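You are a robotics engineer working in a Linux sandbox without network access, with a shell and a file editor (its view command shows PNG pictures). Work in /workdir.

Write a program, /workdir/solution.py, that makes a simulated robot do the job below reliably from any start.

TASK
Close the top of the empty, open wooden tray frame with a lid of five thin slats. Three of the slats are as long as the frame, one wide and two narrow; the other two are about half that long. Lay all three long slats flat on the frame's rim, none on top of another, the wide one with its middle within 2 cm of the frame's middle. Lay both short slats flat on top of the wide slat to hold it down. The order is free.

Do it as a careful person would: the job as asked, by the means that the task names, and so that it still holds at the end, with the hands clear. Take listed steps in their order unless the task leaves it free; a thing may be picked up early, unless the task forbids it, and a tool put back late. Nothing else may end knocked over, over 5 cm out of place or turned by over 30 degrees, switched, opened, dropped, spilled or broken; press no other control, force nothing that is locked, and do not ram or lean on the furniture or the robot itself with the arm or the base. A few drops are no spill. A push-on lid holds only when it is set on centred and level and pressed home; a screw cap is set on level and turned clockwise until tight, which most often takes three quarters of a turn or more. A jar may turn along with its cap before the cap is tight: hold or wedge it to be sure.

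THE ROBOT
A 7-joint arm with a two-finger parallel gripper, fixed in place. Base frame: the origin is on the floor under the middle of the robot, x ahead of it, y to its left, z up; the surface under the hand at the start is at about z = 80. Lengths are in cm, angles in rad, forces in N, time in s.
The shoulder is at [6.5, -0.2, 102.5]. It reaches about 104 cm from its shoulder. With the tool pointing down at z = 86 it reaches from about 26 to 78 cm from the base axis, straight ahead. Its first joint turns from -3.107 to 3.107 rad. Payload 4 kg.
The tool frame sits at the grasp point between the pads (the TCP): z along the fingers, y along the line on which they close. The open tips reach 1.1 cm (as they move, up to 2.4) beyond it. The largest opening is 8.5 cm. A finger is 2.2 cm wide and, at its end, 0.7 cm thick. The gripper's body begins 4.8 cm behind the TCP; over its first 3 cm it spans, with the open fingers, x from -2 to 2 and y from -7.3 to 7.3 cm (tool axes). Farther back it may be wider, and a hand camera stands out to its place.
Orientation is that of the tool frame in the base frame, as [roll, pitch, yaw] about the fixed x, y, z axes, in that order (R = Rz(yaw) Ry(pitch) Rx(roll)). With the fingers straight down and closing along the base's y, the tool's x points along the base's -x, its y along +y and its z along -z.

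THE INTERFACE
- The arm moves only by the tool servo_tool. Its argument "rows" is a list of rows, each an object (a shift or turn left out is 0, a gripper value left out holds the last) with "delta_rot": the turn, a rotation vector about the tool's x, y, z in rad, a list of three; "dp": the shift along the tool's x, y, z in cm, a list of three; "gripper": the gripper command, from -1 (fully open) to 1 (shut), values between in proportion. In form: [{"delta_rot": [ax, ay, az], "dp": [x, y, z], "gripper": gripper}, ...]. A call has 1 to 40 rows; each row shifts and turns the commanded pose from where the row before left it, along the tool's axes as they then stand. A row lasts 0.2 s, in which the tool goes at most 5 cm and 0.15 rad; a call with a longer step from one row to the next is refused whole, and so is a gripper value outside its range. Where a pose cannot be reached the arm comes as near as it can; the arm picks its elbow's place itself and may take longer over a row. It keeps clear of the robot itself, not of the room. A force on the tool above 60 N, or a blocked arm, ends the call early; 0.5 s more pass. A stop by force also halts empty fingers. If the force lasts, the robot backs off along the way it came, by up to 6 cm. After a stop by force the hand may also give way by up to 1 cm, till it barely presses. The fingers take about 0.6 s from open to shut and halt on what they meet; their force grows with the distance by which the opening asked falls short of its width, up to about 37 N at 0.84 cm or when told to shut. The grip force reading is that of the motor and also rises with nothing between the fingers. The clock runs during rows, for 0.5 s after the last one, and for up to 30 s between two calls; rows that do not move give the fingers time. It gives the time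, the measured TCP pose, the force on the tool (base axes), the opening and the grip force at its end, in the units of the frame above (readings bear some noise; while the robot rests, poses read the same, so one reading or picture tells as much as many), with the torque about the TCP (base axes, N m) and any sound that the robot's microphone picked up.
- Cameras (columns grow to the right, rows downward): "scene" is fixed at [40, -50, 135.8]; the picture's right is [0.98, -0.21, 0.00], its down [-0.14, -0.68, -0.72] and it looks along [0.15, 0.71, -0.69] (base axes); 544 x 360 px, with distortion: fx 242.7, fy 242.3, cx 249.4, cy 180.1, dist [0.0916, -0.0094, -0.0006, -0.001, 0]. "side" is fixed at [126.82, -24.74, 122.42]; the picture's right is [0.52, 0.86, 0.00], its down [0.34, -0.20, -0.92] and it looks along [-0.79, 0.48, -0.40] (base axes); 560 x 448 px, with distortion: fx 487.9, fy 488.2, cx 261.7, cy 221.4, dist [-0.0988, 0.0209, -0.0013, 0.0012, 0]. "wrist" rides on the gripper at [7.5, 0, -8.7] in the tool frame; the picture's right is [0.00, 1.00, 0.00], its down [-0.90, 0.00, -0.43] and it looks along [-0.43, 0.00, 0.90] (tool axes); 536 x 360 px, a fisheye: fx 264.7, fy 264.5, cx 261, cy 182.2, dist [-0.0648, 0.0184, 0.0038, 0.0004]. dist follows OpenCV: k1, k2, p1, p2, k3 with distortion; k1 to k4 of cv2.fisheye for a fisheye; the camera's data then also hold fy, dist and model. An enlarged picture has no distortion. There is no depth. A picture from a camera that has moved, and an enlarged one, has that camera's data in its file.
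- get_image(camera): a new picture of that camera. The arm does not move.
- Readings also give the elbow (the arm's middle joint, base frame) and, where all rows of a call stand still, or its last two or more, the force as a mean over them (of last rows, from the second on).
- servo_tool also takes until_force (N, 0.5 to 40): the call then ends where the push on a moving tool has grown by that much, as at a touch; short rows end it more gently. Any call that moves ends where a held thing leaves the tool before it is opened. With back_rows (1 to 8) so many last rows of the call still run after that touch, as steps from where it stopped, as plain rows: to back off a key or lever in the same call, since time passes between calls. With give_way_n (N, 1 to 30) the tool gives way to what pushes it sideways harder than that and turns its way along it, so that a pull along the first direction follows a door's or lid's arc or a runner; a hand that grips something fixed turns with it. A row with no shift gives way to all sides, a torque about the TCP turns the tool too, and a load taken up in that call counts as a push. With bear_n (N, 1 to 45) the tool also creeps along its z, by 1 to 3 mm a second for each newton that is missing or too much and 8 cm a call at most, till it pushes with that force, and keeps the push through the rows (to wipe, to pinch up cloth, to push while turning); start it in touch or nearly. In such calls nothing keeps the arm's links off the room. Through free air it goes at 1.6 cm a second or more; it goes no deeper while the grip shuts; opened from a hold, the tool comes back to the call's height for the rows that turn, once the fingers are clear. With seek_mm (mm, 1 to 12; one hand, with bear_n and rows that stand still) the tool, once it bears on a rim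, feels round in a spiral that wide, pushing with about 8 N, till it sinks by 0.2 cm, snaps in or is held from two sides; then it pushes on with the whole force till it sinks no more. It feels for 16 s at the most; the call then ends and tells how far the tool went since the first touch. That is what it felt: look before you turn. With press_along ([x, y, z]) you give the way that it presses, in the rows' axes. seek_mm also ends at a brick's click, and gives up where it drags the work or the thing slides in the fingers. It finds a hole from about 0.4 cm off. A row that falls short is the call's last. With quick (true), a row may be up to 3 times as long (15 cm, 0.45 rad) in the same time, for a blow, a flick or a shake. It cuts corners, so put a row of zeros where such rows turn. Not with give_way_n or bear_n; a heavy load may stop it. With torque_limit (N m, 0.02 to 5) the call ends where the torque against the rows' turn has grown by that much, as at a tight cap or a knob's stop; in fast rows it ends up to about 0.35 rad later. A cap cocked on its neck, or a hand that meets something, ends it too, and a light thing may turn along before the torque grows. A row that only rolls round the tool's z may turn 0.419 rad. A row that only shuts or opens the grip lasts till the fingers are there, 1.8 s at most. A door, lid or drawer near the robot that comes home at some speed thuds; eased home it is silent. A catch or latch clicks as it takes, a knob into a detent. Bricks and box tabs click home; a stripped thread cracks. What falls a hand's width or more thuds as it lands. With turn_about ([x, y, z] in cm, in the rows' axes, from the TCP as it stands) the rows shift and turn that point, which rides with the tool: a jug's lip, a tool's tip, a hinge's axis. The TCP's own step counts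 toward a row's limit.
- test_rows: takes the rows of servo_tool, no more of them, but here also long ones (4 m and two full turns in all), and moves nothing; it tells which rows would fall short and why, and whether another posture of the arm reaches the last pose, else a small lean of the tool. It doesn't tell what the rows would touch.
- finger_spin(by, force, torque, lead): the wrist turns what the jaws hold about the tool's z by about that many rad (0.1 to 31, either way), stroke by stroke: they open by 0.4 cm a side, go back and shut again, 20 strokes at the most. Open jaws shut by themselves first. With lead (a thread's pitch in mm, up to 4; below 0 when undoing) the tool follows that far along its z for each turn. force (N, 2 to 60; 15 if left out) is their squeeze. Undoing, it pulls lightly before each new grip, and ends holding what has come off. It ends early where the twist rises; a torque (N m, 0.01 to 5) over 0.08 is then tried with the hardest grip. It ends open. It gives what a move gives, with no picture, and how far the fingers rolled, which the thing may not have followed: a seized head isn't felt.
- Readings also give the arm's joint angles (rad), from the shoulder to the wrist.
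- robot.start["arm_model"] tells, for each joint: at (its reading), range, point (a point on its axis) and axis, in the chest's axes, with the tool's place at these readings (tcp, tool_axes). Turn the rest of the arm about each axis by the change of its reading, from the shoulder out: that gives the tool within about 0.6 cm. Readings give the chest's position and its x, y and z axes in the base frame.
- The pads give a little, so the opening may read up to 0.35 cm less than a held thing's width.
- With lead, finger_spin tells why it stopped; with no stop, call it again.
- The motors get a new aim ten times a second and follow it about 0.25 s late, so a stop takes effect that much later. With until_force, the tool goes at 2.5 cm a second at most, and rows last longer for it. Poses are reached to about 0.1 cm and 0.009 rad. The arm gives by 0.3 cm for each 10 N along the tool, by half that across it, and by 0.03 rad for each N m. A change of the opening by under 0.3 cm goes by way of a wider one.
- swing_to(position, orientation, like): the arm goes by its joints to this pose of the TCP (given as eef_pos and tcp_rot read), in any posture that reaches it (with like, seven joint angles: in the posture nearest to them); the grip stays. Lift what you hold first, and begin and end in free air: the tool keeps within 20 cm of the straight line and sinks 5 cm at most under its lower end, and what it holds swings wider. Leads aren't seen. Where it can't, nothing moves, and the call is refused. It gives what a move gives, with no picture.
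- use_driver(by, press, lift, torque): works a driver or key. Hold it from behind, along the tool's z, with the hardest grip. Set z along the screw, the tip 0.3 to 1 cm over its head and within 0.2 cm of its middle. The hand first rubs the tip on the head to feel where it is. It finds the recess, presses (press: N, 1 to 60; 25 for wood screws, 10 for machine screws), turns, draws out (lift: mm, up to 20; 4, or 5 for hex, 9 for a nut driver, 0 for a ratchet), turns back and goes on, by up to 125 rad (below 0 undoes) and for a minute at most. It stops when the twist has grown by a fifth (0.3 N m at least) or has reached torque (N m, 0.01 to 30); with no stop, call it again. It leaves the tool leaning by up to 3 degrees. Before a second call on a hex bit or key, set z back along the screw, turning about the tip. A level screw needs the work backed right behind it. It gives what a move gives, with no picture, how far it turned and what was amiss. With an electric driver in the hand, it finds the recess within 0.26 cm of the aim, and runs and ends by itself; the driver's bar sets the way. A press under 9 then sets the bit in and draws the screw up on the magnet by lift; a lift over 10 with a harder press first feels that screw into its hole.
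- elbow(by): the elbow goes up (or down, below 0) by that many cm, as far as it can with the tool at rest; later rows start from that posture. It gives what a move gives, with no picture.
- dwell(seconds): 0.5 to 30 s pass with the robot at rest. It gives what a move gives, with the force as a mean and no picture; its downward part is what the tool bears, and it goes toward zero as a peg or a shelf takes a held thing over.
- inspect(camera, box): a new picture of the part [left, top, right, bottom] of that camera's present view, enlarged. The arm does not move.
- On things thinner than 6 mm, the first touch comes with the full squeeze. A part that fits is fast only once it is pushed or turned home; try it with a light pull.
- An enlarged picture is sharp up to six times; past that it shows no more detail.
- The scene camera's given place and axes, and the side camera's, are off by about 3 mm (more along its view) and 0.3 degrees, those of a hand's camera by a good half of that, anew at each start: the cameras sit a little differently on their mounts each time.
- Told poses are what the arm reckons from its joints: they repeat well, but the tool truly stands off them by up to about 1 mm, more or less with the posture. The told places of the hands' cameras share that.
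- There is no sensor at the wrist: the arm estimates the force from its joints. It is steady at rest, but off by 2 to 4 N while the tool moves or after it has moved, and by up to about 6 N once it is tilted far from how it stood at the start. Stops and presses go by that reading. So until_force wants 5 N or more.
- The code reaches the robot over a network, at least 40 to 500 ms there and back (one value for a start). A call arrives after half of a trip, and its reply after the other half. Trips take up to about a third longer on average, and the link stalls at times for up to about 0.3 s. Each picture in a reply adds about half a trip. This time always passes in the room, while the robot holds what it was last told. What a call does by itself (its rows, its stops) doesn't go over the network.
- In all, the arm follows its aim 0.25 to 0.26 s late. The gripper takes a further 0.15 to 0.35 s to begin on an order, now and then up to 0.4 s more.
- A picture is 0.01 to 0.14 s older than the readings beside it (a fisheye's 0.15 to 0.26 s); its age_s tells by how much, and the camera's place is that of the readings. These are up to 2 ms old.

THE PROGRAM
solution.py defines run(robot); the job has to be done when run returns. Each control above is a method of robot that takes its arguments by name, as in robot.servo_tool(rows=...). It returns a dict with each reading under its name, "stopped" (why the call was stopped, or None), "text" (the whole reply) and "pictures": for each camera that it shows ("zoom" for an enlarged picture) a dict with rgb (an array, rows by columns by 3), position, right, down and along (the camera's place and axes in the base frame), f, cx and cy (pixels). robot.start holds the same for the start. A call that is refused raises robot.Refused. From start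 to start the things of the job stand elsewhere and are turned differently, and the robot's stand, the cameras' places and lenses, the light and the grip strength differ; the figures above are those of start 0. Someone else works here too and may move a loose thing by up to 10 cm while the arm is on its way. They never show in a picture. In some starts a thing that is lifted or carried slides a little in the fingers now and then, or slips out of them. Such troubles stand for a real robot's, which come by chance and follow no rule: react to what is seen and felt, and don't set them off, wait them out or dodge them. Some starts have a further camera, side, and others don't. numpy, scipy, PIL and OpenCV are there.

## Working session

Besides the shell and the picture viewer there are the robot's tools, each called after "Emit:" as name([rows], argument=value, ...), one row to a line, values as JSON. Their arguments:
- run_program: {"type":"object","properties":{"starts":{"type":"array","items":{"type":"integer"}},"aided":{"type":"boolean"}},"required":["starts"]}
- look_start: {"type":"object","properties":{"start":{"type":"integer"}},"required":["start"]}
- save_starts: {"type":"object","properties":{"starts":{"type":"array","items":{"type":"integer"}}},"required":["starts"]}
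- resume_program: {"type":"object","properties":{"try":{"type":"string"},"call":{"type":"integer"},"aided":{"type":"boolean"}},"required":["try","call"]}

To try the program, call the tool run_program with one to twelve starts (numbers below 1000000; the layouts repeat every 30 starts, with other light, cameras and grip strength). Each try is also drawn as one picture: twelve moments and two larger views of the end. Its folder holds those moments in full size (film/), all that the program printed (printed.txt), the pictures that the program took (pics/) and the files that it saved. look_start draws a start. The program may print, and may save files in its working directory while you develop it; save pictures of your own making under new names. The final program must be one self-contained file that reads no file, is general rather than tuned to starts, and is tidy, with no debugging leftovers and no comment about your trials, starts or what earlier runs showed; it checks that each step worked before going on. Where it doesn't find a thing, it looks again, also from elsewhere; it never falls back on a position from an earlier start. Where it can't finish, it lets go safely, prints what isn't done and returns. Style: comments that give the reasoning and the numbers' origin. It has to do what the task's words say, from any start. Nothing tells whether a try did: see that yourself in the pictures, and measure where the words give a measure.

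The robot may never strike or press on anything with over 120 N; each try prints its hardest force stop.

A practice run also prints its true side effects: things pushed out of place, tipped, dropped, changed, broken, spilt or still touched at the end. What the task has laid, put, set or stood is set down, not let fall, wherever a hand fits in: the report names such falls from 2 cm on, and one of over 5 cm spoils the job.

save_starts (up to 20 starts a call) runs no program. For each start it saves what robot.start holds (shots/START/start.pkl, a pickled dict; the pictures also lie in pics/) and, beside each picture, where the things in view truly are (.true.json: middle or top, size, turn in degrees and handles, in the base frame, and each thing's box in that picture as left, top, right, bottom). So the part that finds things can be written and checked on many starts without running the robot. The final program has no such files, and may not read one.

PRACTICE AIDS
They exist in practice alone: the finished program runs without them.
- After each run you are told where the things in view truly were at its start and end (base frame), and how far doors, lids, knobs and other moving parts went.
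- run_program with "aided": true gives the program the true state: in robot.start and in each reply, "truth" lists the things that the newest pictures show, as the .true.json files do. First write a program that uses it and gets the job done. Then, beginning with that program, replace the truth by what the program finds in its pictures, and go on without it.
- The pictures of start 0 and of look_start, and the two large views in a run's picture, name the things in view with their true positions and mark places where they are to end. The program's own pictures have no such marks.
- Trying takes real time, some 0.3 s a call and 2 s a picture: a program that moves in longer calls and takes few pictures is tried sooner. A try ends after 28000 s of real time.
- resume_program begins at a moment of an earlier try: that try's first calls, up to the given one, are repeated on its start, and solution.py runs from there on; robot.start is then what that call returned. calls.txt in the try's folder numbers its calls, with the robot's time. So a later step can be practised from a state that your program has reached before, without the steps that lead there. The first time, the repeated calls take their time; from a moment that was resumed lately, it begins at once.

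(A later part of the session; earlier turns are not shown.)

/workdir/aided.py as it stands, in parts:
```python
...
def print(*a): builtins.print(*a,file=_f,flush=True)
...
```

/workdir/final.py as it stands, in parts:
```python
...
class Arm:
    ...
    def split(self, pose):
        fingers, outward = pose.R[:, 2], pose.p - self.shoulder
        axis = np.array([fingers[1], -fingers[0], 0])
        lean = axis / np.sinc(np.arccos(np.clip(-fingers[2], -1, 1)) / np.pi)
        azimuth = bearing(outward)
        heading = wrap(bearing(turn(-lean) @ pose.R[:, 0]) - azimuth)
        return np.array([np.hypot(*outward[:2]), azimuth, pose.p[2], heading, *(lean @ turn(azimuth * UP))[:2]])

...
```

```bash
cd /workdir && cat runs/018_start127/trace.txt; grep -h '#' runs/015_start37/trace.txt | head -8;  grep -h '#' runs/0*_start7/trace.txt | head -8
```

```text
    8     #1 rows 35  p [ 45.55 -19.15 127.99] w 8.53 F [0.0, -0.1, -0.6] q [ 1.3  0.   1.9  1.2 -0.   1.5  0.1] 
    8   PIC 0 survey
   13     #3 rows 10  p [ 49.51   6.61 127.93] w 8.53 F [1.3, -1.4, -1.1] q [ 1.6  0.1  1.7  1.2 -0.2  1.5  0.2] 
   13   PIC 1 survey
   19     #5 rows 10  p [ 38.15  30.07 128.01] w 8.53 F [1.8, -0.3, -0.3] q [ 2.   0.   1.3  1.2 -0.   1.5  0. ] 
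   19   PIC 2 survey
   25     #7 rows 10  p [ 15.66  42.97 128.01] w 8.53 F [1.9, -1.6, 0.2] q [ 3.  -0.1  1.5  1.2  0.2  1.5 -0.1] 
   25   PIC 3 survey
   25 SURVEY frame [50.   36.61 82.3 ] q 0.75/0.15 n90
   25 SURVEY wide [14.09 64.37 80.6 ] q 0.87/0.77 n90
   25 SURVEY narrow [62.16  2.84 80.6 ] q 0.89/0.77 n90
   25 SURVEY narrow [77.49 15.24 80.6 ] q 0.73/0.45 n90
   25 SURVEY short [51.69  0.14 80.6 ] q 0.89/0.79 n90
   25 SURVEY short [16.55 39.1  80.6 ] q 0.89/0.81 n90
   30     #9 rows 16  p [ 16.09  43.04 127.59] w 8.53 F [0.8, 0.6, 0.0] q [ 3.1 -0.1  1.6  1.2  0.2  1.5 -0.1]  out of reach, approached as far as the arm can: row 1 (row 1: the arm would meet the robot's body; short by 2.4 cm and 0.07 rad)
    8     #1 rows 37  p [ 45.6  -19.15 128.01] w 8.53 F [0.7, 1.2, -0.1] q [-0.6  0.  -0.2  1.2  0.   1.5 -0. ] 
   14     #3 rows 10  p [ 49.49   6.59 127.98] w 8.53 F [-0.6, 0.3, -0.1] q [-0.3  0.  -0.4  1.2  0.   1.5 -0. ] 
   20     #5 rows 10  p [ 38.21  30.08 128.02] w 8.53 F [-1.9, 1.9, -0.3] q [ 0.1  0.1 -0.7  1.1  0.1  1.5 -0.1] 
   26     #7 rows 10  p [ 15.65  42.95 128.02] w 8.53 F [-1.3, 2.3, 0.3] q [ 0.3  0.1 -1.3  1.1  0.2  1.5 -0.1] 
   35     #9 rows 16  p [ 49.02  37.65 100.34] w 8.53 F [0.4, 1.3, -1.1] q [ 0.3  0.9 -1.1  1.   0.8  1.6  1.1] 
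   42     #11 rows 27  p [ 50.82  35.01 100.34] w 8.53 F [0.2, 0.7, -1.6] q [ 0.4  0.7 -0.5  1.   0.3  1.5 -1.7] 
   46     #13 rows 13  p [63.17  1.74 95.5 ] w 8.53 F [0.0, 1.4, -1.3] q [-0.2  0.8 -0.5  1.1  0.4  1.3 -1. ] 
   49     #15 rows 4  p [62.15  2.47 86.31] w 6.45 F [0.2, 2.3, 0.1] q [-0.2  0.8 -0.5  1.3  0.4  1.1 -1.1] 
    6     #1 rows 27  p [ 45.6  -19.12 128.04] w 8.52 F [-2.7, 2.5, 1.7] q [-0.1  0.   0.4  1.2 -0.   1.5  0. ] 
   12     #3 rows 10  p [ 49.47   6.59 127.95] w 8.52 F [-1.8, 0.7, 1.8] q [ 0.2  0.   0.1  1.2 -0.   1.5  0. ] 
   17     #5 rows 10  p [ 38.18  30.08 127.84] w 8.52 F [-1.1, 0.1, -0.8] q [ 0.5  0.  -0.2  1.2  0.   1.5 -0. ] 
   24     #7 rows 10  p [ 15.6   42.97 127.91] w 8.52 F [-1.0, 1.5, 3.3] q [ 0.4  0.1 -1.1  1.1  0.2  1.5 -0.1] 
   32     #9 rows 16  p [ 49.    37.56 100.18] w 8.52 F [-3.3, 1.7, 0.3] q [ 0.3  0.9 -1.   1.   0.7  1.6  1.1] 
   39     #11 rows 27  p [ 50.95  34.84 100.31] w 8.52 F [-3.8, 1.6, 2.4] q [ 0.5  0.7 -0.3  1.   0.2  1.4 -1.7] 
   43     #13 rows 13  p [63.18  1.59 95.49] w 8.52 F [-2.7, 0.8, 0.7] q [-0.2  0.7 -0.4  1.1  0.3  1.3 -0.9] 
   45     #15 rows 4  p [62.23  2.38 86.34] w 6.4 F [-2.5, 1.4, 2.6] q [-0.2  0.8 -0.4  1.3  0.3  1.1 -1. ] 
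```

```bash
cd /workdir && cat > t14.py <<'EOF'
import glob,re,sys,numpy as np
for d in sorted(sum([glob.glob(f'runs/{n}_*') for n in sys.argv[1:]],[])):
    try: L=[l for l in open(d+'/trace.txt') if '   #' in l]
    except: continue
    Q=np.array([[float(x) for x in re.search(r' q \[([^\]]*)\]',l).group(1).split()] for l in L])
    P=np.array([[float(x) for x in re.search(r' p \[([^\]]*)\]',l).group(1).split()] for l in L])
    if len(Q)<8: continue
    print(d[5:],'survey q3',Q[:4,2],'later max|q3|',np.abs(Q[4:,2]).max(),'min q2',Q[4:,1].min(),'max|q1|',np.abs(Q[:,0]).max(),'max|q7|',np.abs(Q[:,6]).max(),'q5',np.abs(Q[:,4]).max(),'end q3',Q[-1,2], 'short' if any('out of reach' in l for l in L) else '')
EOF
python t14.py 010 011 012 015 016 009 008; python - <<'EOF'
import pickle,glob,numpy as np
np.set_printoptions(precision=2,suppress=True,linewidth=200)
for s in range(30):
    try: d=pickle.load(open(f'/workdir/shots/{s}/start.pkl','rb'))
    except Exception as e: continue
    print(s,np.array(d['eef_pos']),np.array(d['joint angles']))
print({k:np.array(v) for k,v in d['arm_model'].items()})
EOF
```

```text
008_start1 survey q3 [-1.3 -1.2 -0.9 -0.6] later max|q3| 1.1 min q2 0.2 max|q1| 1.0 max|q7| 1.8 q5 0.8 end q3 -0.1 
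008_start2 survey q3 [ 1.7  1.4  1.  -0.9] later max|q3| 0.9 min q2 0.2 max|q1| 1.7 max|q7| 1.6 q5 0.7 end q3 -0.0 
009_start11 survey q3 [-0.9 -0.6 -0.3  0. ] later max|q3| 1.5 min q2 0.0 max|q1| 1.2 max|q7| 1.7 q5 0.6 end q3 -0.6 short
009_start12 survey q3 [-0.3 -0.5 -0.9 -1.3] later max|q3| 1.2 min q2 0.5 max|q1| 1.0 max|q7| 2.0 q5 0.9 end q3 -0.5 
009_start13 survey q3 [-0.4 -0.6 -1.  -1.3] later max|q3| 1.5 min q2 0.4 max|q1| 1.0 max|q7| 2.6 q5 1.3 end q3 -0.4 
009_start21 survey q3 [-1.3 -1.  -0.7 -0.4] later max|q3| 1.0 min q2 0.3 max|q1| 1.4 max|q7| 2.3 q5 0.7 end q3 0.1 
009_start24 survey q3 [-1.2 -1.  -0.6 -0.3] later max|q3| 0.8 min q2 0.4 max|q1| 1.0 max|q7| 1.6 q5 0.9 end q3 -0.2 
009_start25 survey q3 [-0.9 -1.2 -1.3 -1.4] later max|q3| 1.5 min q2 0.0 max|q1| 1.8 max|q7| 1.7 q5 1.2 end q3 -1.5 short
009_start27 survey q3 [-0.3 -0.5 -0.9 -1.1] later max|q3| 0.9 min q2 0.3 max|q1| 1.1 max|q7| 2.0 q5 0.7 end q3 0.4 
009_start3 survey q3 [-0.2 -0.4 -0.7 -1.1] later max|q3| 1.1 min q2 0.4 max|q1| 1.1 max|q7| 1.7 q5 0.8 end q3 -0.1 
009_start7 survey q3 [ 0.4  0.1 -0.2 -1.1] later max|q3| 1.5 min q2 0.0 max|q1| 1.3 max|q7| 2.0 q5 1.0 end q3 -0.5 short
009_start8 survey q3 [-0.9 -0.6 -0.3  0. ] later max|q3| 0.8 min q2 0.7 max|q1| 0.8 max|q7| 1.6 q5 0.6 end q3 0.1 
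010_start10 survey q3 [-0.4 -0.7 -1.  -1.3] later max|q3| 1.2 min q2 0.4 max|q1| 1.1 max|q7| 2.4 q5 1.0 end q3 -0.4 
010_start11 survey q3 [-0.9 -0.6 -0.3  0. ] later max|q3| 0.8 min q2 0.4 max|q1| 1.5 max|q7| 2.1 q5 0.6 end q3 0.2 
010_start14 survey q3 [-1.3 -1.1 -0.8 -0.5] later max|q3| 1.0 min q2 0.5 max|q1| 1.0 max|q7| 1.7 q5 0.8 end q3 -0.2 
010_start15 survey q3 [ 0.  -0.2 -0.5 -0.9] later max|q3| 0.9 min q2 0.1 max|q1| 0.9 max|q7| 1.6 q5 0.6 end q3 -0.5 
010_start17 survey q3 [-1.1 -0.8 -0.5 -0.2] later max|q3| 0.9 min q2 0.3 max|q1| 1.0 max|q7| 1.6 q5 0.7 end q3 0.1 
010_start25 survey q3 [-0.9 -1.2 -1.4 -1.4] later max|q3| 1.3 min q2 0.5 max|q1| 1.3 max|q7| 1.7 q5 1.2 end q3 -0.7 
010_start3 survey q3 [-0.2 -0.4 -0.7 -1.2] later max|q3| 1.1 min q2 0.2 max|q1| 1.1 max|q7| 1.7 q5 0.9 end q3 -0.0 
010_start6 survey q3 [-1.2 -0.9 -0.5 -0.2] later max|q3| 0.7 min q2 0.4 max|q1| 0.9 max|q7| 1.6 q5 0.6 end q3 0.2 
010_start8 survey q3 [-0.9 -0.6 -0.3  0. ] later max|q3| 0.8 min q2 0.6 max|q1| 1.1 max|q7| 1.7 q5 0.6 end q3 0.2 
010_start9 survey q3 [ 0.6  0.3 -0.  -1. ] later max|q3| 1.0 min q2 0.4 max|q1| 1.0 max|q7| 1.7 q5 0.7 end q3 -0.0 
011_start18 survey q3 [-1.3 -1.1 -0.8 -0.4] later max|q3| 1.0 min q2 0.3 max|q1| 0.8 max|q7| 1.6 q5 0.7 end q3 0.1 
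011_start19 survey q3 [-0.4 -0.6 -1.  -1.4] later max|q3| 1.7 min q2 0.7 max|q1| 0.8 max|q7| 1.8 q5 1.1 end q3 -0.6 
011_start20 survey q3 [-1.4 -1.2 -1.  -0.6] later max|q3| 1.1 min q2 0.5 max|q1| 1.4 max|q7| 1.7 q5 0.8 end q3 -0.2 
011_start22 survey q3 [-1.2 -1.  -0.6 -0.3] later max|q3| 1.2 min q2 0.6 max|q1| 0.7 max|q7| 1.7 q5 0.9 end q3 -0.1 
011_start23 survey q3 [-1.3 -1.2 -0.9 -0.6] later max|q3| 1.4 min q2 0.1 max|q1| 1.0 max|q7| 1.7 q5 0.7 end q3 -0.6 
011_start26 survey q3 [ 0.5  0.2 -0.1 -1.3] later max|q3| 1.1 min q2 0.6 max|q1| 1.2 max|q7| 1.8 q5 0.9 end q3 -0.3 
011_start28 survey q3 [-1.2 -0.9 -0.5 -0.2] later max|q3| 0.8 min q2 0.3 max|q1| 1.1 max|q7| 1.8 q5 0.5 end q3 0.2 
011_start29 survey q3 [-1.3 -1.1 -0.8 -0.4] later max|q3| 0.9 min q2 0.3 max|q1| 1.3 max|q7| 2.1 q5 0.7 end q3 0.1 
012_start18 survey q3 [-1.3 -1.1 -0.8 -0.5] later max|q3| 1.1 min q2 0.4 max|q1| 0.9 max|q7| 1.7 q5 0.8 end q3 -0.1 
015_start30 survey q3 [-0.3 -0.6 -0.9 -1.4] later max|q3| 1.3 min q2 0.4 max|q1| 1.2 max|q7| 2.4 q5 1.0 end q3 -0.1 
015_start31 survey q3 [-0.4 -0.6 -1.  -1.3] later max|q3| 1.3 min q2 0.3 max|q1| 1.1 max|q7| 1.8 q5 0.8 end q3 -0.2 
015_start32 survey q3 [-0.3 -0.6 -0.9 -1.4] later max|q3| 1.5 min q2 0.2 max|q1| 1.0 max|q7| 1.9 q5 1.0 end q3 -0.6 
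015_start33 survey q3 [-0.4 -0.7 -0.9 -1.4] later max|q3| 1.2 min q2 0.3 max|q1| 1.3 max|q7| 2.0 q5 0.9 end q3 -0.3 
015_start34 survey q3 [-1.2 -1.  -0.6 -0.3] later max|q3| 0.9 min q2 0.4 max|q1| 0.8 max|q7| 1.6 q5 0.8 end q3 -0.2 
015_start35 survey q3 [-0.6 -0.3 -0.   0.3] later max|q3| 0.4 min q2 0.3 max|q1| 0.8 max|q7| 1.4 q5 0.3 end q3 -0.3 
015_start36 survey q3 [-0.9 -0.6 -0.3 -0. ] later max|q3| 0.6 min q2 0.4 max|q1| 0.9 max|q7| 1.6 q5 0.4 end q3 0.2 
015_start37 survey q3 [-0.2 -0.4 -0.7 -1.3] later max|q3| 1.2 min q2 0.5 max|q1| 1.2 max|q7| 2.4 q5 0.8 end q3 -0.2 
015_start38 survey q3 [ 0.5  0.2 -0.1 -1.2] later max|q3| 1.2 min q2 0.7 max|q1| 0.8 max|q7| 1.8 q5 1.0 end q3 -0.5 
015_start39 survey q3 [-1.1 -0.8 -0.4 -0.1] later max|q3| 0.7 min q2 0.4 max|q1| 1.0 max|q7| 1.6 q5 0.5 end q3 0.2 
016_start41 survey q3 [-1.4 -1.3 -1.  -0.7] later max|q3| 1.3 min q2 0.6 max|q1| 1.1 max|q7| 2.5 q5 1.1 end q3 -0.6 
016_start43 survey q3 [-1.3 -1.2 -0.8 -0.5] later max|q3| 1.0 min q2 0.1 max|q1| 1.1 max|q7| 1.7 q5 0.7 end q3 0.2 
016_start55 survey q3 [-1.2 -0.9 -0.5 -0.2] later max|q3| 0.8 min q2 0.4 max|q1| 1.2 max|q7| 1.6 q5 0.7 end q3 -0.4 
0 [ 17.67  42.46 100.2 ] [ 1.24  0.36 -0.08  1.57  0.03  1.22  1.81]
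1 [  9.44  44.08 103.02] [ 1.46  0.34 -0.04  1.5   0.01  1.31  1.64]
2 [ 45.57  -6.68 105.14] [ 2.06 -0.82  1.36  1.61  0.81  1.7   2.48]
3 [50.15 15.04 98.96] [-0.2   0.56 -0.86  1.48  0.43  1.29  2.44]
4 [ 35.27  29.47 103.04] [ 0.74  0.28 -0.06  1.58  0.02  1.28  2.34]
5 [ 37.54  26.54 100.01] [ 0.53  0.3  -0.23  1.66  0.07  1.19  2.37]
6 [ 37.3   26.9  102.93] [ 0.54  0.28 -0.22  1.59  0.06  1.28  2.37]
7 [ 52.75 -13.07 102.23] [ 0.15  0.49  0.69  1.38 -0.31  1.38 -2.6 ]
8 [ 28.83  33.65 108.54] [ 0.9   0.23 -0.09  1.47  0.02  1.44  2.15]
9 [51.1  -3.52 98.84] [ 0.48  0.47  0.85  1.58 -0.37  1.26 -2.71]
10 [ 45.81   3.87 102.91] [-0.67  0.45 -1.12  1.61  0.41  1.34  2.63]
11 [ 32.87  33.12 106.37] [ 0.85  0.28 -0.05  1.46  0.02  1.4   2.24]
12 [ 54.22   3.92 101.69] [-0.44  0.6  -0.93  1.36  0.48  1.41  2.67]
13 [ 44.47  11.65 102.33] [-0.45  0.44 -1.09  1.62  0.4   1.32  2.44]
14 [ 41.5   19.87 108.19] [ 0.08  0.28 -0.58  1.47  0.15  1.44  2.48]
15 [ 43.06  16.2  104.68] [-0.05  0.29 -0.61  1.57  0.17  1.33  2.56]
16 [ 35.33  29.41 103.24] [ 0.74  0.28 -0.06  1.58  0.02  1.29  2.34]
17 [ 29.33  35.43 106.35] [ 0.94  0.28 -0.06  1.48  0.02  1.39  2.14]
18 [ 14.35  44.4  102.52] [ 1.35  0.36 -0.05  1.48  0.02  1.3   1.74]
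19 [ 43.96  13.46 108.48] [-0.43  0.42 -1.15  1.46  0.38  1.51  2.42]
20 [ 22.57  40.05 100.2 ] [ 1.09  0.34 -0.11  1.59  0.04  1.21  1.93]
21 [26.72 37.45 99.71] [ 1.05  0.33 -0.02  1.62  0.01  1.19  2.07]
22 [ 33.33  40.84 100.19] [ 1.02  0.47  0.06  1.39 -0.03  1.28  2.19]
23 [ 25.55  33.42 101.79] [1.04 0.22 0.   1.7  0.   1.22 2.1 ]
24 [ 21.19  40.79 107.66] [ 1.2   0.3  -0.01  1.4   0.    1.44  1.93]
25 [ 45.97   1.05 108.19] [-0.83  0.67 -1.6   1.48  0.68  1.67  2.43]
26 [54.22 -3.84 99.47] [ 0.4   0.53  0.79  1.46 -0.38  1.31 -2.73]
27 [ 54.35   0.66 100.86] [-0.51  0.6  -0.91  1.38  0.47  1.38  2.74]
28 [ 12.37  44.3  102.58] [ 1.39  0.35 -0.05  1.49  0.02  1.29  1.7 ]
29 [ 47.95  28.79 100.53] [ 0.45  0.52 -0.25  1.31  0.13  1.32  2.44]
{'at': array([ 0.45,  0.52, -0.25,  1.31,  0.13,  1.32,  2.44]), 'range': array([[-3.05,  3.05],
       [-2.2 ,  2.2 ],
       [-3.05,  3.05],
       [ 0.03,  2.53],
       [-3.05,  3.05],
       [-2.04,  2.04],
       [-3.05,  3.05]]), 'point': array([[  6.  ,   0.  , -12.84],
       [  6.23,  -0.48,   0.  ],
       [ 15.97,   3.51,  18.23],
       [ 25.05,   8.56,  36.53],
       [ 40.1 ,  22.11,  31.56],
       [ 47.94,  28.75,  28.99],
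       [ 47.94,  28.78,  12.24]]), 'axis': array([[ 0.  ,  0.  ,  1.  ],
       [-0.43,  0.9 ,  0.  ],
       [-0.45, -0.22, -0.87],
       [-0.62,  0.78,  0.13],
       [-0.74, -0.63,  0.24],
       [-0.65,  0.76,  0.  ],
       [-0.  , -0.  ,  1.  ]]), 'slides': array([False, False, False, False, False, False, False]), 'tcp': array([47.95, 28.8 , -1.96]), 'tool_axes': array([[-1.,  0., -0.],
       [ 0.,  1.,  0.],
       [ 0.,  0., -1.]])}
```

```bash
cd /workdir && grep -h -B2 -A2 'out of reach' runs/009_start{11,25,7}/trace.txt | cut -c1-260; grep -n "swing" -r *.py probe* 2>/dev/null | head; cat src/c_arm.py | head -5
```

```text
  143     #64 rows 10  p [ 27.85 -38.17 127.9 ] w 8.53 F [0.5, -0.7, 0.2] q [-0.8  0.   0.3  1.2 -0.   1.5  0. ] 
  143   PIC 21 survey
  152     #66 rows 40  p [  3.    43.95 128.17] w 8.53 F [0.8, -1.2, 1.0] q [ 0.5  0.2 -1.5  1.1  0.4  1.5 -0.3]  out of reach, approached as far as the arm can: row 35 (row 35: the arm would meet the robot's body; short by 3.2 cm and 0.07 rad)
  152 RECOVER wide
  159     #67 rows 28  p [ 54.9   38.49 100.23] w 8.53 F [-2.2, -0.5, -0.1] q [ 0.5  0.9 -0.6  0.7  0.4  1.6 -1.7] 
--
  184     #79 rows 10  p [ 27.9  -38.14 128.07] w 8.53 F [-0.9, -0.2, 0.9] q [-1.2  0.  -0.2  1.2  0.   1.5  0. ] 
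  184   PIC 28 survey
  193     #81 rows 40  p [  2.43  44.   127.97] w 8.53 F [-0.3, 0.2, 1.3] q [ 0.6  0.2 -1.5  1.1  0.4  1.5 -0.3]  out of reach, approached as far as the arm can: row 35 (row 35: the arm would meet the robot's body; short by 2.5 cm and 0.052 rad)
  193 RECOVER wide
  199     #82 rows 29  p [ 54.8   38.26 100.14] w 8.53 F [-0.7, -0.8, 0.0] q [ 0.5  0.9 -0.6  0.7  0.4  1.6 -1.6] 
--
  226     #94 rows 10  p [ 27.88 -38.12 128.  ] w 8.53 F [-0.4, 0.5, 1.1] q [-1.2  0.  -0.1  1.2  0.   1.5 -0. ] 
  226   PIC 35 survey
  235     #96 rows 40  p [  2.67  43.96 128.13] w 8.53 F [0.7, -0.8, -0.5] q [ 0.5  0.2 -1.5  1.1  0.4  1.5 -0.3]  out of reach, approached as far as the arm can: row 35 (row 35: the arm would meet the robot's body; short by 2.7 cm and 0.07 rad)
  235 RECOVER wide
  241     #97 rows 29  p [54.69 38.44 99.97] w 8.53 F [-0.9, 1.0, 0.1] q [ 0.5  0.9 -0.6  0.8  0.4  1.6 -1.6] 
--
  268     #109 rows 10  p [ 27.93 -38.15 127.88] w 8.53 F [-0.7, -1.3, 0.7] q [-1.2  0.  -0.1  1.2  0.   1.5 -0. ] 
  268   PIC 42 survey
  277     #111 rows 40  p [  3.23  43.86 127.93] w 8.53 F [-0.1, -0.9, -0.7] q [ 0.5  0.2 -1.5  1.1  0.4  1.5 -0.3]  out of reach, approached as far as the arm can: row 35 (row 35: the arm would meet the robot's body; short by 3.5 cm and 0.087 rad)
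  277 RECOVER wide
  283     #112 rows 28  p [ 54.8   38.55 100.21] w 8.53 F [-1.2, 0.5, 0.5] q [ 0.5  0.9 -0.6  0.7  0.4  1.6 -1.6] 
--
  310     #124 rows 10  p [ 27.97 -38.19 127.97] w 8.53 F [-0.3, -0.3, -0.3] q [-1.2  0.  -0.1  1.2  0.   1.5  0. ] 
  310   PIC 49 survey
  318     #126 rows 40  p [  2.78  43.94 128.09] w 8.53 F [1.5, -1.3, 0.5] q [ 0.5  0.2 -1.5  1.1  0.4  1.5 -0.3]  out of reach, approached as far as the arm can: row 35 (row 35: the arm would meet the robot's body; short by 3.0 cm and 0.07 rad)
  318 RECOVER wide
  325     #127 rows 29  p [ 54.82  38.25 100.11] w 8.53 F [-1.5, -0.5, 0.4] q [ 0.5  0.9 -0.6  0.7  0.4  1.6 -1.7] 
--
  352     #139 rows 10  p [ 27.91 -38.22 128.  ] w 8.53 F [-0.9, 0.2, 0.1] q [-1.2  0.  -0.1  1.2  0.   1.5  0. ] 
  352   PIC 56 survey
  360     #141 rows 40  p [  2.99  43.85 128.13] w 8.53 F [0.4, 0.0, 0.5] q [ 0.5  0.2 -1.5  1.1  0.4  1.5 -0.2]  out of reach, approached as far as the arm can: row 35 (row 35: the arm would meet the robot's body; short by 3.2 cm and 0.07 rad)
  360 RECOVER wide
  367     #142 rows 28  p [ 54.77  38.43 100.17] w 8.53 F [-1.0, -1.3, -0.2] q [ 0.5  0.9 -0.6  0.7  0.4  1.6 -1.6] 
--
  393     #154 rows 10  p [ 27.87 -38.17 128.02] w 8.53 F [-1.0, 0.6, 1.5] q [-1.1  0.  -0.1  1.2  0.   1.5  0. ] 
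  393   PIC 63 survey
  402     #156 rows 40  p [  3.03  44.04 127.98] w 8.53 F [1.4, -0.8, 0.0] q [ 0.5  0.2 -1.5  1.1  0.4  1.5 -0.3]  out of reach, approached as far as the arm can: row 35 (row 35: the arm would meet the robot's body; short by 3.3 cm and 0.07 rad)
  402 RECOVER wide
  408     #157 rows 28  p [54.7  38.44 99.9 ] w 8.53 F [-0.8, -0.3, 0.3] q [ 0.5  0.9 -0.6  0.8  0.4  1.6 -1.6] 
--
  435     #169 rows 10  p [ 27.89 -38.18 127.99] w 8.53 F [-0.2, 0.2, 0.3] q [-1.2  0.  -0.1  1.2  0.   1.5  0. ] 
  435   PIC 70 survey
  444     #171 rows 40  p [  3.02  43.84 128.19] w 8.53 F [-0.1, -0.1, -0.5] q [ 0.5  0.2 -1.5  1.1  0.4  1.5 -0.3]  out of reach, approached as far as the arm can: row 35 (row 35: the arm would meet the robot's body; short by 3.2 cm and 0.07 rad)
  444 RECOVER wide
  450     #172 rows 28  p [54.69 38.61 99.99] w 8.53 F [-1.8, 0.6, 0.4] q [ 0.5  0.9 -0.6  0.7  0.4  1.6 -1.6] 
--
  257     #123 rows 10  p [ 27.81 -38.15 128.06] w 8.48 F [-1.4, -1.1, -0.9] q [-0.9  0.   0.1  1.2 -0.   1.5  0. ] 
  257   PIC 36 survey
  266     #125 rows 40  p [  5.52  44.05 128.14] w 8.48 F [0.9, -0.8, -0.8] q [ 0.5  0.2 -1.5  1.1  0.4  1.5 -0.2]  out of reach, approached as far as the arm can: row 34 (row 34: the arm would meet the robot's body; short by 2.2 cm and 0.052 rad)
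  266 RECOVER short
  272     #126 rows 24  p [ 60.68  25.22 101.12] w 8.48 F [-2.2, -0.5, -1.5] q [ 0.1  0.9 -1.   0.8  0.7  1.7  0.2] 
--
  308     #142 rows 33  p [ 27.8  -38.09 128.07] w 8.48 F [0.0, -1.0, -1.6] q [-1.6  0.1 -0.6  1.2  0.   1.5 -0. ] 
  308   PIC 45 survey
  317     #144 rows 40  p [  4.83  44.03 128.24] w 8.48 F [1.5, 0.9, -1.3] q [ 0.5  0.2 -1.5  1.1  0.4  1.5 -0.3]  out of reach, approached as far as the arm can: row 34 (row 34: the arm would meet the robot's body; short by 1.6 cm and 0.035 rad)
  317 RECOVER short
  323     #145 rows 25  p [ 60.86  25.67 101.31] w 8.48 F [0.6, 1.1, -0.4] q [ 0.1  0.9 -1.   0.8  0.7  1.7  0.2] 
--
  366     #165 rows 10  p [ 27.96 -38.14 128.09] w 8.48 F [-0.7, -1.8, -1.4] q [-1.7  0.1 -0.7  1.2  0.1  1.5 -0. ] 
  366   PIC 56 survey
  375     #167 rows 40  p [  4.91  44.06 128.1 ] w 8.48 F [1.8, -0.4, 0.6] q [ 0.5  0.2 -1.5  1.1  0.4  1.5 -0.3]  out of reach, approached as far as the arm can: row 34 (row 34: the arm would meet the robot's body; short by 1.7 cm and 0.035 rad)
  375 RECOVER short
  380     #168 rows 24  p [ 60.87  25.33 101.46] w 8.48 F [-1.3, -0.6, -2.9] q [ 0.1  0.9 -1.   0.8  0.7  1.7  0.2] 
--
  416     #184 rows 33  p [ 27.99 -38.1  128.17] w 8.48 F [2.1, -2.5, -0.7] q [-1.7  0.1 -0.7  1.2  0.1  1.5 -0. ] 
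  416   PIC 65 survey
  425     #186 rows 40  p [  4.87  43.93 128.16] w 8.48 F [1.1, -1.1, -0.5] q [ 0.5  0.2 -1.5  1.1  0.4  1.5 -0.3]  out of reach, approached as far as the arm can: row 34 (row 34: the arm would meet the robot's body; short by 1.7 cm and 0.035 rad)
  425 RECOVER short
  431     #187 rows 25  p [ 60.88  25.78 101.35] w 8.48 F [-0.6, 0.0, -0.8] q [ 0.1  0.9 -1.   0.8  0.7  1.7  0.2] 
--
  471     #207 rows 10  p [ 27.85 -38.17 128.  ] w 8.48 F [0.7, -1.4, -0.1] q [-1.8  0.1 -0.8  1.2  0.1  1.5 -0. ] 
  471   PIC 76 survey
  480     #209 rows 40  p [  4.75  43.94 128.18] w 8.48 F [0.9, -0.4, 0.9] q [ 0.5  0.2 -1.5  1.1  0.4  1.5 -0.3]  out of reach, approached as far as the arm can: row 34 (row 34: the arm would meet the robot's body; short by 1.4 cm and 0.035 rad)
  480 RECOVER short
  485     #210 rows 25  p [ 60.91  25.5  101.36] w 8.48 F [0.8, 0.3, -1.0] q [ 0.1  0.9 -1.   0.8  0.7  1.7  0.2] 
--
  517     #226 rows 10  p [ 28.01 -38.15 127.91] w 8.48 F [-0.7, -1.1, -1.3] q [-1.7  0.1 -0.7  1.2  0.1  1.5 -0. ] 
  517   PIC 85 survey
  526     #228 rows 40  p [  5.03  44.01 127.95] w 8.48 F [1.6, -0.4, -0.7] q [ 0.5  0.2 -1.5  1.1  0.4  1.5 -0.3]  out of reach, approached as far as the arm can: row 34 (row 34: the arm would meet the robot's body; short by 1.7 cm and 0.035 rad)
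  526 RECOVER short
  531     #229 rows 24  p [ 61.05  25.72 101.47] w 8.48 F [0.4, 0.3, -0.4] q [ 0.1  0.9 -1.   0.8  0.7  1.7  0.2] 
--
  563     #245 rows 10  p [ 27.9 -38.2 128. ] w 8.48 F [-0.8, 0.3, -0.2] q [-1.6  0.1 -0.6  1.2  0.1  1.5 -0. ] 
  563   PIC 94 survey
  572     #247 rows 40  p [  5.    44.08 128.06] w 8.48 F [2.5, -0.1, -0.5] q [ 0.5  0.2 -1.5  1.1  0.4  1.5 -0.3]  out of reach, approached as far as the arm can: row 34 (row 34: the arm would meet the robot's body; short by 1.7 cm and 0.035 rad)
  572 RECOVER short
  578     #248 rows 24  p [ 61.05  25.76 101.49] w 8.48 F [0.9, -1.2, -0.6] q [ 0.1  0.9 -1.   0.8  0.7  1.7  0.2] 
--
  625     #270 rows 33  p [ 27.92 -38.01 127.87] w 8.48 F [1.0, -0.2, 1.2] q [-1.7  0.1 -0.6  1.2  0.   1.5 -0. ] 
  625   PIC 106 survey
  634     #272 rows 40  p [  5.37  44.17 128.08] w 8.48 F [2.3, 0.6, -0.6] q [ 0.5  0.2 -1.5  1.1  0.3  1.5 -0.2]  out of reach, approached as far as the arm can: row 34 (row 34: the arm would meet the robot's body; short by 2.0 cm and 0.052 rad)
  634 RECOVER short
  639     #273 rows 24  p [ 60.84  25.57 101.26] w 8.48 F [-0.8, 0.4, -2.0] q [ 0.1  0.9 -1.   0.8  0.7  1.7  0.2] 
--
  682     #293 rows 33  p [ 27.87 -38.04 128.06] w 8.48 F [1.5, -1.4, -0.4] q [-1.6  0.  -0.6  1.2  0.   1.5 -0. ] 
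  682   PIC 117 survey
  691     #295 rows 40  p [  4.84  44.01 128.12] w 8.48 F [-0.6, 0.1, -1.8] q [ 0.5  0.2 -1.5  1.1  0.4  1.5 -0.3]  out of reach, approached as far as the arm can: row 34 (row 34: the arm would meet the robot's body; short by 1.7 cm and 0.035 rad)
  691 RECOVER short
  697     #296 rows 28  p [ 69.43  31.69 101.75] w 8.48 F [-2.0, -0.6, -2.4] q [ 0.3  1.  -1.   0.5  0.8  1.6  0.3] 
--
  721     #308 rows 10  p [ 27.9  -38.12 127.98] w 8.48 F [-0.9, -1.0, 1.2] q [-1.8  0.1 -0.8  1.2  0.1  1.5 -0. ] 
  721   PIC 124 survey
  730     #310 rows 40  p [  5.55  44.07 128.06] w 8.48 F [2.2, 0.0, -0.1] q [ 0.5  0.2 -1.5  1.1  0.3  1.5 -0.2]  out of reach, approached as far as the arm can: row 34 (row 34: the arm would meet the robot's body; short by 2.2 cm and 0.052 rad)
  730 RECOVER short
  736     #311 rows 28  p [ 69.27  31.58 101.67] w 8.48 F [-0.9, -0.3, -0.3] q [ 0.3  1.  -0.9  0.5  0.8  1.6  0.3] 
--
  760     #323 rows 10  p [ 27.85 -38.15 127.95] w 8.48 F [0.7, 0.2, -1.6] q [-1.5  0.  -0.5  1.2  0.   1.5 -0. ] 
  760   PIC 131 survey
  769     #325 rows 40  p [  5.46  44.04 128.11] w 8.48 F [2.9, 1.0, -1.1] q [ 0.5  0.2 -1.5  1.1  0.4  1.5 -0.2]  out of reach, approached as far as the arm can: row 34 (row 34: the arm would meet the robot's body; short by 2.2 cm and 0.052 rad)
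  769 RECOVER short
  775     #326 rows 28  p [ 69.24  31.49 101.37] w 8.48 F [-0.9, -0.2, -1.0] q [ 0.3  1.  -0.9  0.6  0.8  1.6  0.3] 
--
  815     #342 rows 33  p [ 27.72 -38.04 128.  ] w 8.48 F [-0.8, -0.4, -1.7] q [-1.6  0.1 -0.6  1.2  0.   1.5 -0. ] 
  815   PIC 140 survey
  824     #344 rows 40  p [  4.95  44.17 127.91] w 8.48 F [3.0, 1.2, 1.3] q [ 0.5  0.2 -1.5  1.1  0.4  1.5 -0.3]  out of reach, approached as far as the arm can: row 34 (row 34: the arm would meet the robot's body; short by 1.6 cm and 0.035 rad)
  824 RECOVER short
  830     #345 rows 28  p [69.59 31.7  99.84] w 8.48 F [-0.2, -1.3, -0.6] q [ 0.3  1.  -0.9  0.6  0.8  1.5  0.3] 
--
  855     #357 rows 10  p [ 27.91 -38.11 128.01] w 8.48 F [0.3, -0.7, -1.7] q [-1.6  0.1 -0.6  1.2  0.   1.5 -0. ] 
  855   PIC 147 survey
  864     #359 rows 40  p [  4.86  44.03 128.02] w 8.48 F [1.4, -0.5, -0.9] q [ 0.5  0.2 -1.5  1.1  0.4  1.5 -0.3]  out of reach, approached as far as the arm can: row 34 (row 34: the arm would meet the robot's body; short by 1.6 cm and 0.035 rad)
  864 RECOVER short
  870     #360 rows 28  p [ 69.7   31.52 100.23] w 8.48 F [-0.8, 0.6, -1.7] q [ 0.3  1.  -0.9  0.6  0.8  1.5  0.3] 
--
  896     #372 rows 10  p [ 27.85 -38.16 127.97] w 8.48 F [0.5, 0.5, -0.2] q [-1.6  0.1 -0.6  1.2  0.   1.5 -0. ] 
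  896   PIC 154 survey
  905     #374 rows 40  p [  5.09  44.04 127.84] w 8.48 F [1.3, -1.0, -1.4] q [ 0.5  0.2 -1.5  1.2  0.4  1.5 -0.3]  out of reach, approached as far as the arm can: row 34 (row 34: the arm would meet the robot's body; short by 1.6 cm and 0.035 rad)
  905 RECOVER short
  912     #375 rows 28  p [69.43 31.51 99.86] w 8.48 F [0.8, -0.8, -2.0] q [ 0.3  1.  -0.9  0.6  0.8  1.5  0.3] 
--
  951     #391 rows 33  p [ 27.88 -38.08 127.94] w 8.48 F [0.0, -0.6, -1.9] q [-1.7  0.1 -0.7  1.2  0.1  1.5 -0. ] 
  951   PIC 163 survey
  960     #393 rows 40  p [  5.13  44.17 127.95] w 8.48 F [1.3, -0.5, -0.6] q [ 0.5  0.2 -1.4  1.1  0.4  1.5 -0.3]  out of reach, approached as far as the arm can: row 34 (row 34: the arm would meet the robot's body; short by 2.0 cm and 0.052 rad)
  960 RECOVER short
  966     #394 rows 28  p [ 69.64  31.86 100.84] w 8.48 F [-0.4, -0.8, -0.5] q [ 0.3  1.  -0.9  0.6  0.8  1.5  0.3] 
--
 1006     #410 rows 33  p [ 27.91 -38.17 127.98] w 8.48 F [-0.5, 0.6, 0.0] q [-1.6  0.1 -0.6  1.2  0.   1.5 -0. ] 
 1006   PIC 172 survey
 1015     #412 rows 40  p [  4.91  43.98 128.24] w 8.48 F [1.9, -0.5, -0.9] q [ 0.5  0.2 -1.5  1.1  0.4  1.5 -0.3]  out of reach, approached as far as the arm can: row 34 (row 34: the arm would meet the robot's body; short by 1.7 cm and 0.035 rad)
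 1015 RECOVER short
 1021     #413 rows 28  p [ 69.47  31.75 100.91] w 8.48 F [0.9, -0.4, 0.4] q [ 0.3  1.  -1.   0.5  0.9  1.6  0.3] 
--
 1047     #425 rows 10  p [ 27.95 -38.16 128.  ] w 8.48 F [0.0, 0.3, 0.5] q [-1.8  0.1 -0.8  1.2  0.1  1.5 -0. ] 
 1047   PIC 179 survey
 1056     #427 rows 40  p [  5.6   43.93 128.07] w 8.48 F [0.8, -1.1, -0.2] q [ 0.5  0.2 -1.5  1.1  0.3  1.5 -0.2]  out of reach, approached as far as the arm can: row 34 (row 34: the arm would meet the robot's body; short by 2.3 cm and 0.052 rad)
 1056 RECOVER short
 1062     #428 rows 28  p [ 69.4   31.54 100.85] w 8.48 F [0.4, -1.7, 1.2] q [ 0.3  1.  -0.9  0.6  0.8  1.5  0.3] 
--
 1088     #440 rows 10  p [ 27.87 -38.11 127.92] w 8.48 F [0.6, -1.8, -0.9] q [-1.6  0.  -0.5  1.2  0.   1.5 -0. ] 
 1088   PIC 186 survey
 1097     #442 rows 40  p [  5.51  44.05 128.18] w 8.48 F [1.2, -0.4, -1.0] q [ 0.5  0.2 -1.5  1.1  0.4  1.5 -0.2]  out of reach, approached as far as the arm can: row 34 (row 34: the arm would meet the robot's body; short by 2.2 cm and 0.052 rad)
 1097 RECOVER short
 1103     #443 rows 28  p [ 69.42  31.59 100.92] w 8.48 F [0.7, -2.6, -0.6] q [ 0.3  1.  -0.9  0.6  0.8  1.5  0.3] 
--
 1142     #459 rows 33  p [ 27.89 -38.09 128.13] w 8.48 F [1.1, -0.8, 0.6] q [-1.6  0.1 -0.6  1.2  0.   1.5 -0. ] 
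 1142   PIC 195 survey
 1152     #461 rows 40  p [  4.83  44.05 128.09] w 8.48 F [0.9, 0.0, -0.4] q [ 0.5  0.2 -1.5  1.1  0.4  1.5 -0.3]  out of reach, approached as far as the arm can: row 34 (row 34: the arm would meet the robot's body; short by 1.7 cm and 0.035 rad)
 1152 RECOVER short
 1158     #462 rows 28  p [ 69.66  31.64 100.16] w 8.48 F [1.2, -0.8, -1.5] q [ 0.3  1.  -0.9  0.6  0.8  1.5  0.3] 
--
 1184     #474 rows 10  p [ 27.87 -38.15 127.94] w 8.48 F [1.3, -0.3, 0.5] q [-1.6  0.1 -0.6  1.2  0.   1.5 -0. ] 
 1184   PIC 202 survey
 1193     #476 rows 40  p [  5.14  44.09 128.16] w 8.48 F [4.0, -1.6, -1.4] q [ 0.5  0.2 -1.5  1.1  0.4  1.5 -0.2]  out of reach, approached as far as the arm can: row 34 (row 34: the arm would meet the robot's body; short by 1.7 cm and 0.035 rad)
 1193 RECOVER short
 1199     #477 rows 28  p [ 69.55  31.4  100.1 ] w 8.48 F [-0.6, -1.7, -1.9] q [ 0.2  1.  -0.9  0.6  0.8  1.5  0.3] 
--
 1225     #489 rows 10  p [ 27.81 -38.12 127.94] w 8.48 F [-0.8, -0.7, -0.6] q [-1.5  0.  -0.5  1.2  0.   1.5 -0. ] 
 1225   PIC 209 survey
 1234     #491 rows 40  p [  4.91  44.01 128.01] w 8.48 F [-0.2, -0.8, -0.5] q [ 0.5  0.2 -1.5  1.1  0.4  1.5 -0.3]  out of reach, approached as far as the arm can: row 34 (row 34: the arm would meet the robot's body; short by 1.6 cm and 0.035 rad)
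 1234 RECOVER short
 1240     #492 rows 28  p [ 69.56  31.58 100.05] w 8.48 F [0.2, -1.0, -1.2] q [ 0.2  1.  -0.9  0.6  0.8  1.5  0.3] 
--
 1266     #504 rows 10  p [ 27.89 -38.19 127.93] w 8.48 F [1.4, -0.6, -1.0] q [-1.6  0.1 -0.6  1.2  0.   1.5 -0. ] 
 1266   PIC 216 survey
 1275     #506 rows 40  p [  5.18  44.03 128.05] w 8.48 F [2.6, 1.1, -0.1] q [ 0.5  0.2 -1.5  1.1  0.4  1.5 -0.3]  out of reach, approached as far as the arm can: row 34 (row 34: the arm would meet the robot's body; short by 1.7 cm and 0.035 rad)
 1275 RECOVER short
 1281     #507 rows 28  p [69.48 31.9  99.82] w 8.48 F [1.0, -1.6, -0.5] q [ 0.3  1.  -0.9  0.6  0.8  1.5  0.3] 
--
 1348     #535 rows 33  p [ 27.8  -38.03 127.95] w 8.48 F [1.5, -1.0, -0.1] q [-1.6  0.1 -0.6  1.2  0.   1.5 -0. ] 
 1348   PIC 231 survey
 1356     #537 rows 40  p [  4.83  44.16 128.21] w 8.48 F [2.3, -0.6, -1.2] q [ 0.5  0.2 -1.5  1.1  0.4  1.5 -0.3]  out of reach, approached as far as the arm can: row 34 (row 34: the arm would meet the robot's body; short by 1.4 cm and 0.035 rad)
 1356 RECOVER short
 1363     #538 rows 28  p [69.41 31.41 99.93] w 8.48 F [2.0, -1.1, 0.6] q [ 0.2  1.  -0.9  0.6  0.8  1.5  0.3] 
--
 1388     #550 rows 10  p [ 27.89 -38.19 127.97] w 8.48 F [-0.4, -0.8, -0.8] q [-1.6  0.1 -0.6  1.2  0.   1.5 -0. ] 
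 1388   PIC 238 survey
 1397     #552 rows 40  p [  5.37  43.92 128.  ] w 8.48 F [2.8, 0.7, -0.8] q [ 0.5  0.2 -1.5  1.1  0.4  1.5 -0.2]  out of reach, approached as far as the arm can: row 34 (row 34: the arm would meet the robot's body; short by 2.0 cm and 0.052 rad)
--
  147     #64 rows 10  p [ 27.91 -38.15 128.03] w 8.52 F [-2.2, 0.8, 2.1] q [-0.9  0.   0.2  1.2 -0.   1.5  0. ] 
  147   PIC 21 survey
  156     #66 rows 40  p [  3.89  43.99 128.07] w 8.52 F [-3.2, 0.5, -0.5] q [ 0.5  0.2 -1.5  1.1  0.4  1.5 -0.3]  out of reach, approached as far as the arm can: row 34 (row 34: the arm would meet the robot's body; short by 0.6 cm and 0.017 rad)
  156 RECOVER wide
  163     #67 rows 28  p [ 51.45  34.98 100.27] w 8.52 F [-2.8, 1.5, 1.7] q [ 0.4  0.7 -0.6  1.   0.4  1.5 -1.7] 
--
  190     #79 rows 10  p [ 27.95 -38.16 128.02] w 8.52 F [-1.3, 0.8, 3.9] q [-1.2  0.  -0.1  1.2  0.   1.5 -0. ] 
  190   PIC 28 survey
  199     #81 rows 40  p [  4.06  44.02 127.98] w 8.52 F [-1.3, 2.7, 0.2] q [ 0.5  0.2 -1.5  1.1  0.4  1.5 -0.3]  out of reach, approached as far as the arm can: row 34 (row 34: the arm would meet the robot's body; short by 0.7 cm and 0.017 rad)
  199 RECOVER wide
  205     #82 rows 28  p [ 51.32  34.94 100.27] w 8.52 F [-2.3, 1.7, 0.4] q [ 0.4  0.7 -0.6  1.   0.4  1.5 -1.7] 
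--
  234     #94 rows 10  p [ 27.83 -38.13 127.95] w 8.52 F [-3.1, 1.9, 2.7] q [-1.2  0.  -0.2  1.2  0.   1.5 -0. ] 
  234   PIC 35 survey
  243     #96 rows 40  p [  3.99  44.05 128.04] w 8.52 F [-1.4, 0.8, -0.4] q [ 0.5  0.2 -1.5  1.1  0.4  1.5 -0.3]  out of reach, approached as far as the arm can: row 34 (row 34: the arm would meet the robot's body; short by 0.7 cm and 0.017 rad)
  243 RECOVER wide
  249     #97 rows 28  p [ 51.39  34.7  100.32] w 8.52 F [-2.4, 1.7, 1.3] q [ 0.4  0.7 -0.6  1.   0.4  1.5 -1.7] 
--
  278     #109 rows 10  p [ 27.86 -38.14 127.94] w 8.52 F [-1.7, 2.6, 1.0] q [-1.2  0.  -0.1  1.2  0.   1.5 -0. ] 
  278   PIC 42 survey
  287     #111 rows 40  p [  4.19  44.11 127.91] w 8.52 F [-3.0, 1.8, 0.5] q [ 0.5  0.2 -1.5  1.1  0.4  1.5 -0.3]  out of reach, approached as far as the arm can: row 34 (row 34: the arm would meet the robot's body; short by 1.0 cm and 0.017 rad)
  287 RECOVER wide
  294     #112 rows 28  p [ 51.48  35.02 100.26] w 8.52 F [-2.9, 2.4, -0.5] q [ 0.4  0.7 -0.6  1.   0.4  1.5 -1.7] 
--
  323     #124 rows 10  p [ 27.85 -38.1  127.97] w 8.52 F [-1.7, 1.8, 2.3] q [-1.2  0.  -0.2  1.2  0.   1.5 -0. ] 
  323   PIC 49 survey
  332     #126 rows 40  p [  3.96  44.21 128.02] w 8.52 F [-1.7, 4.0, -0.3] q [ 0.5  0.2 -1.5  1.1  0.4  1.5 -0.3]  out of reach, approached as far as the arm can: row 34 (row 34: the arm would meet the robot's body; short by 0.6 cm and 0.017 rad)
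  332 RECOVER wide
  338     #127 rows 28  p [51.14 34.85 99.97] w 8.52 F [-3.8, 2.1, -0.2] q [ 0.4  0.7 -0.6  1.   0.4  1.5 -1.7] 
aided.py:166:            if i==0: a.read(s.robot.swing_to(position=T.p.tolist(),orientation=Rot.from_matrix(T.R).as_euler('xyz').tolist(),like=[az,0,0,1.5,0,1.2,0])); a.cmd=a.pose
final.py:177:    """How far the fingertips stand beyond the TCP: the pads swing on 5.71 cm links, from 1.1 cm
solution.py:177:    """How far the fingertips stand beyond the TCP: the pads swing on 5.71 cm links, from 1.1 cm


# ---------------------------------------------------------------- the arm

class Setback(Exception):
```

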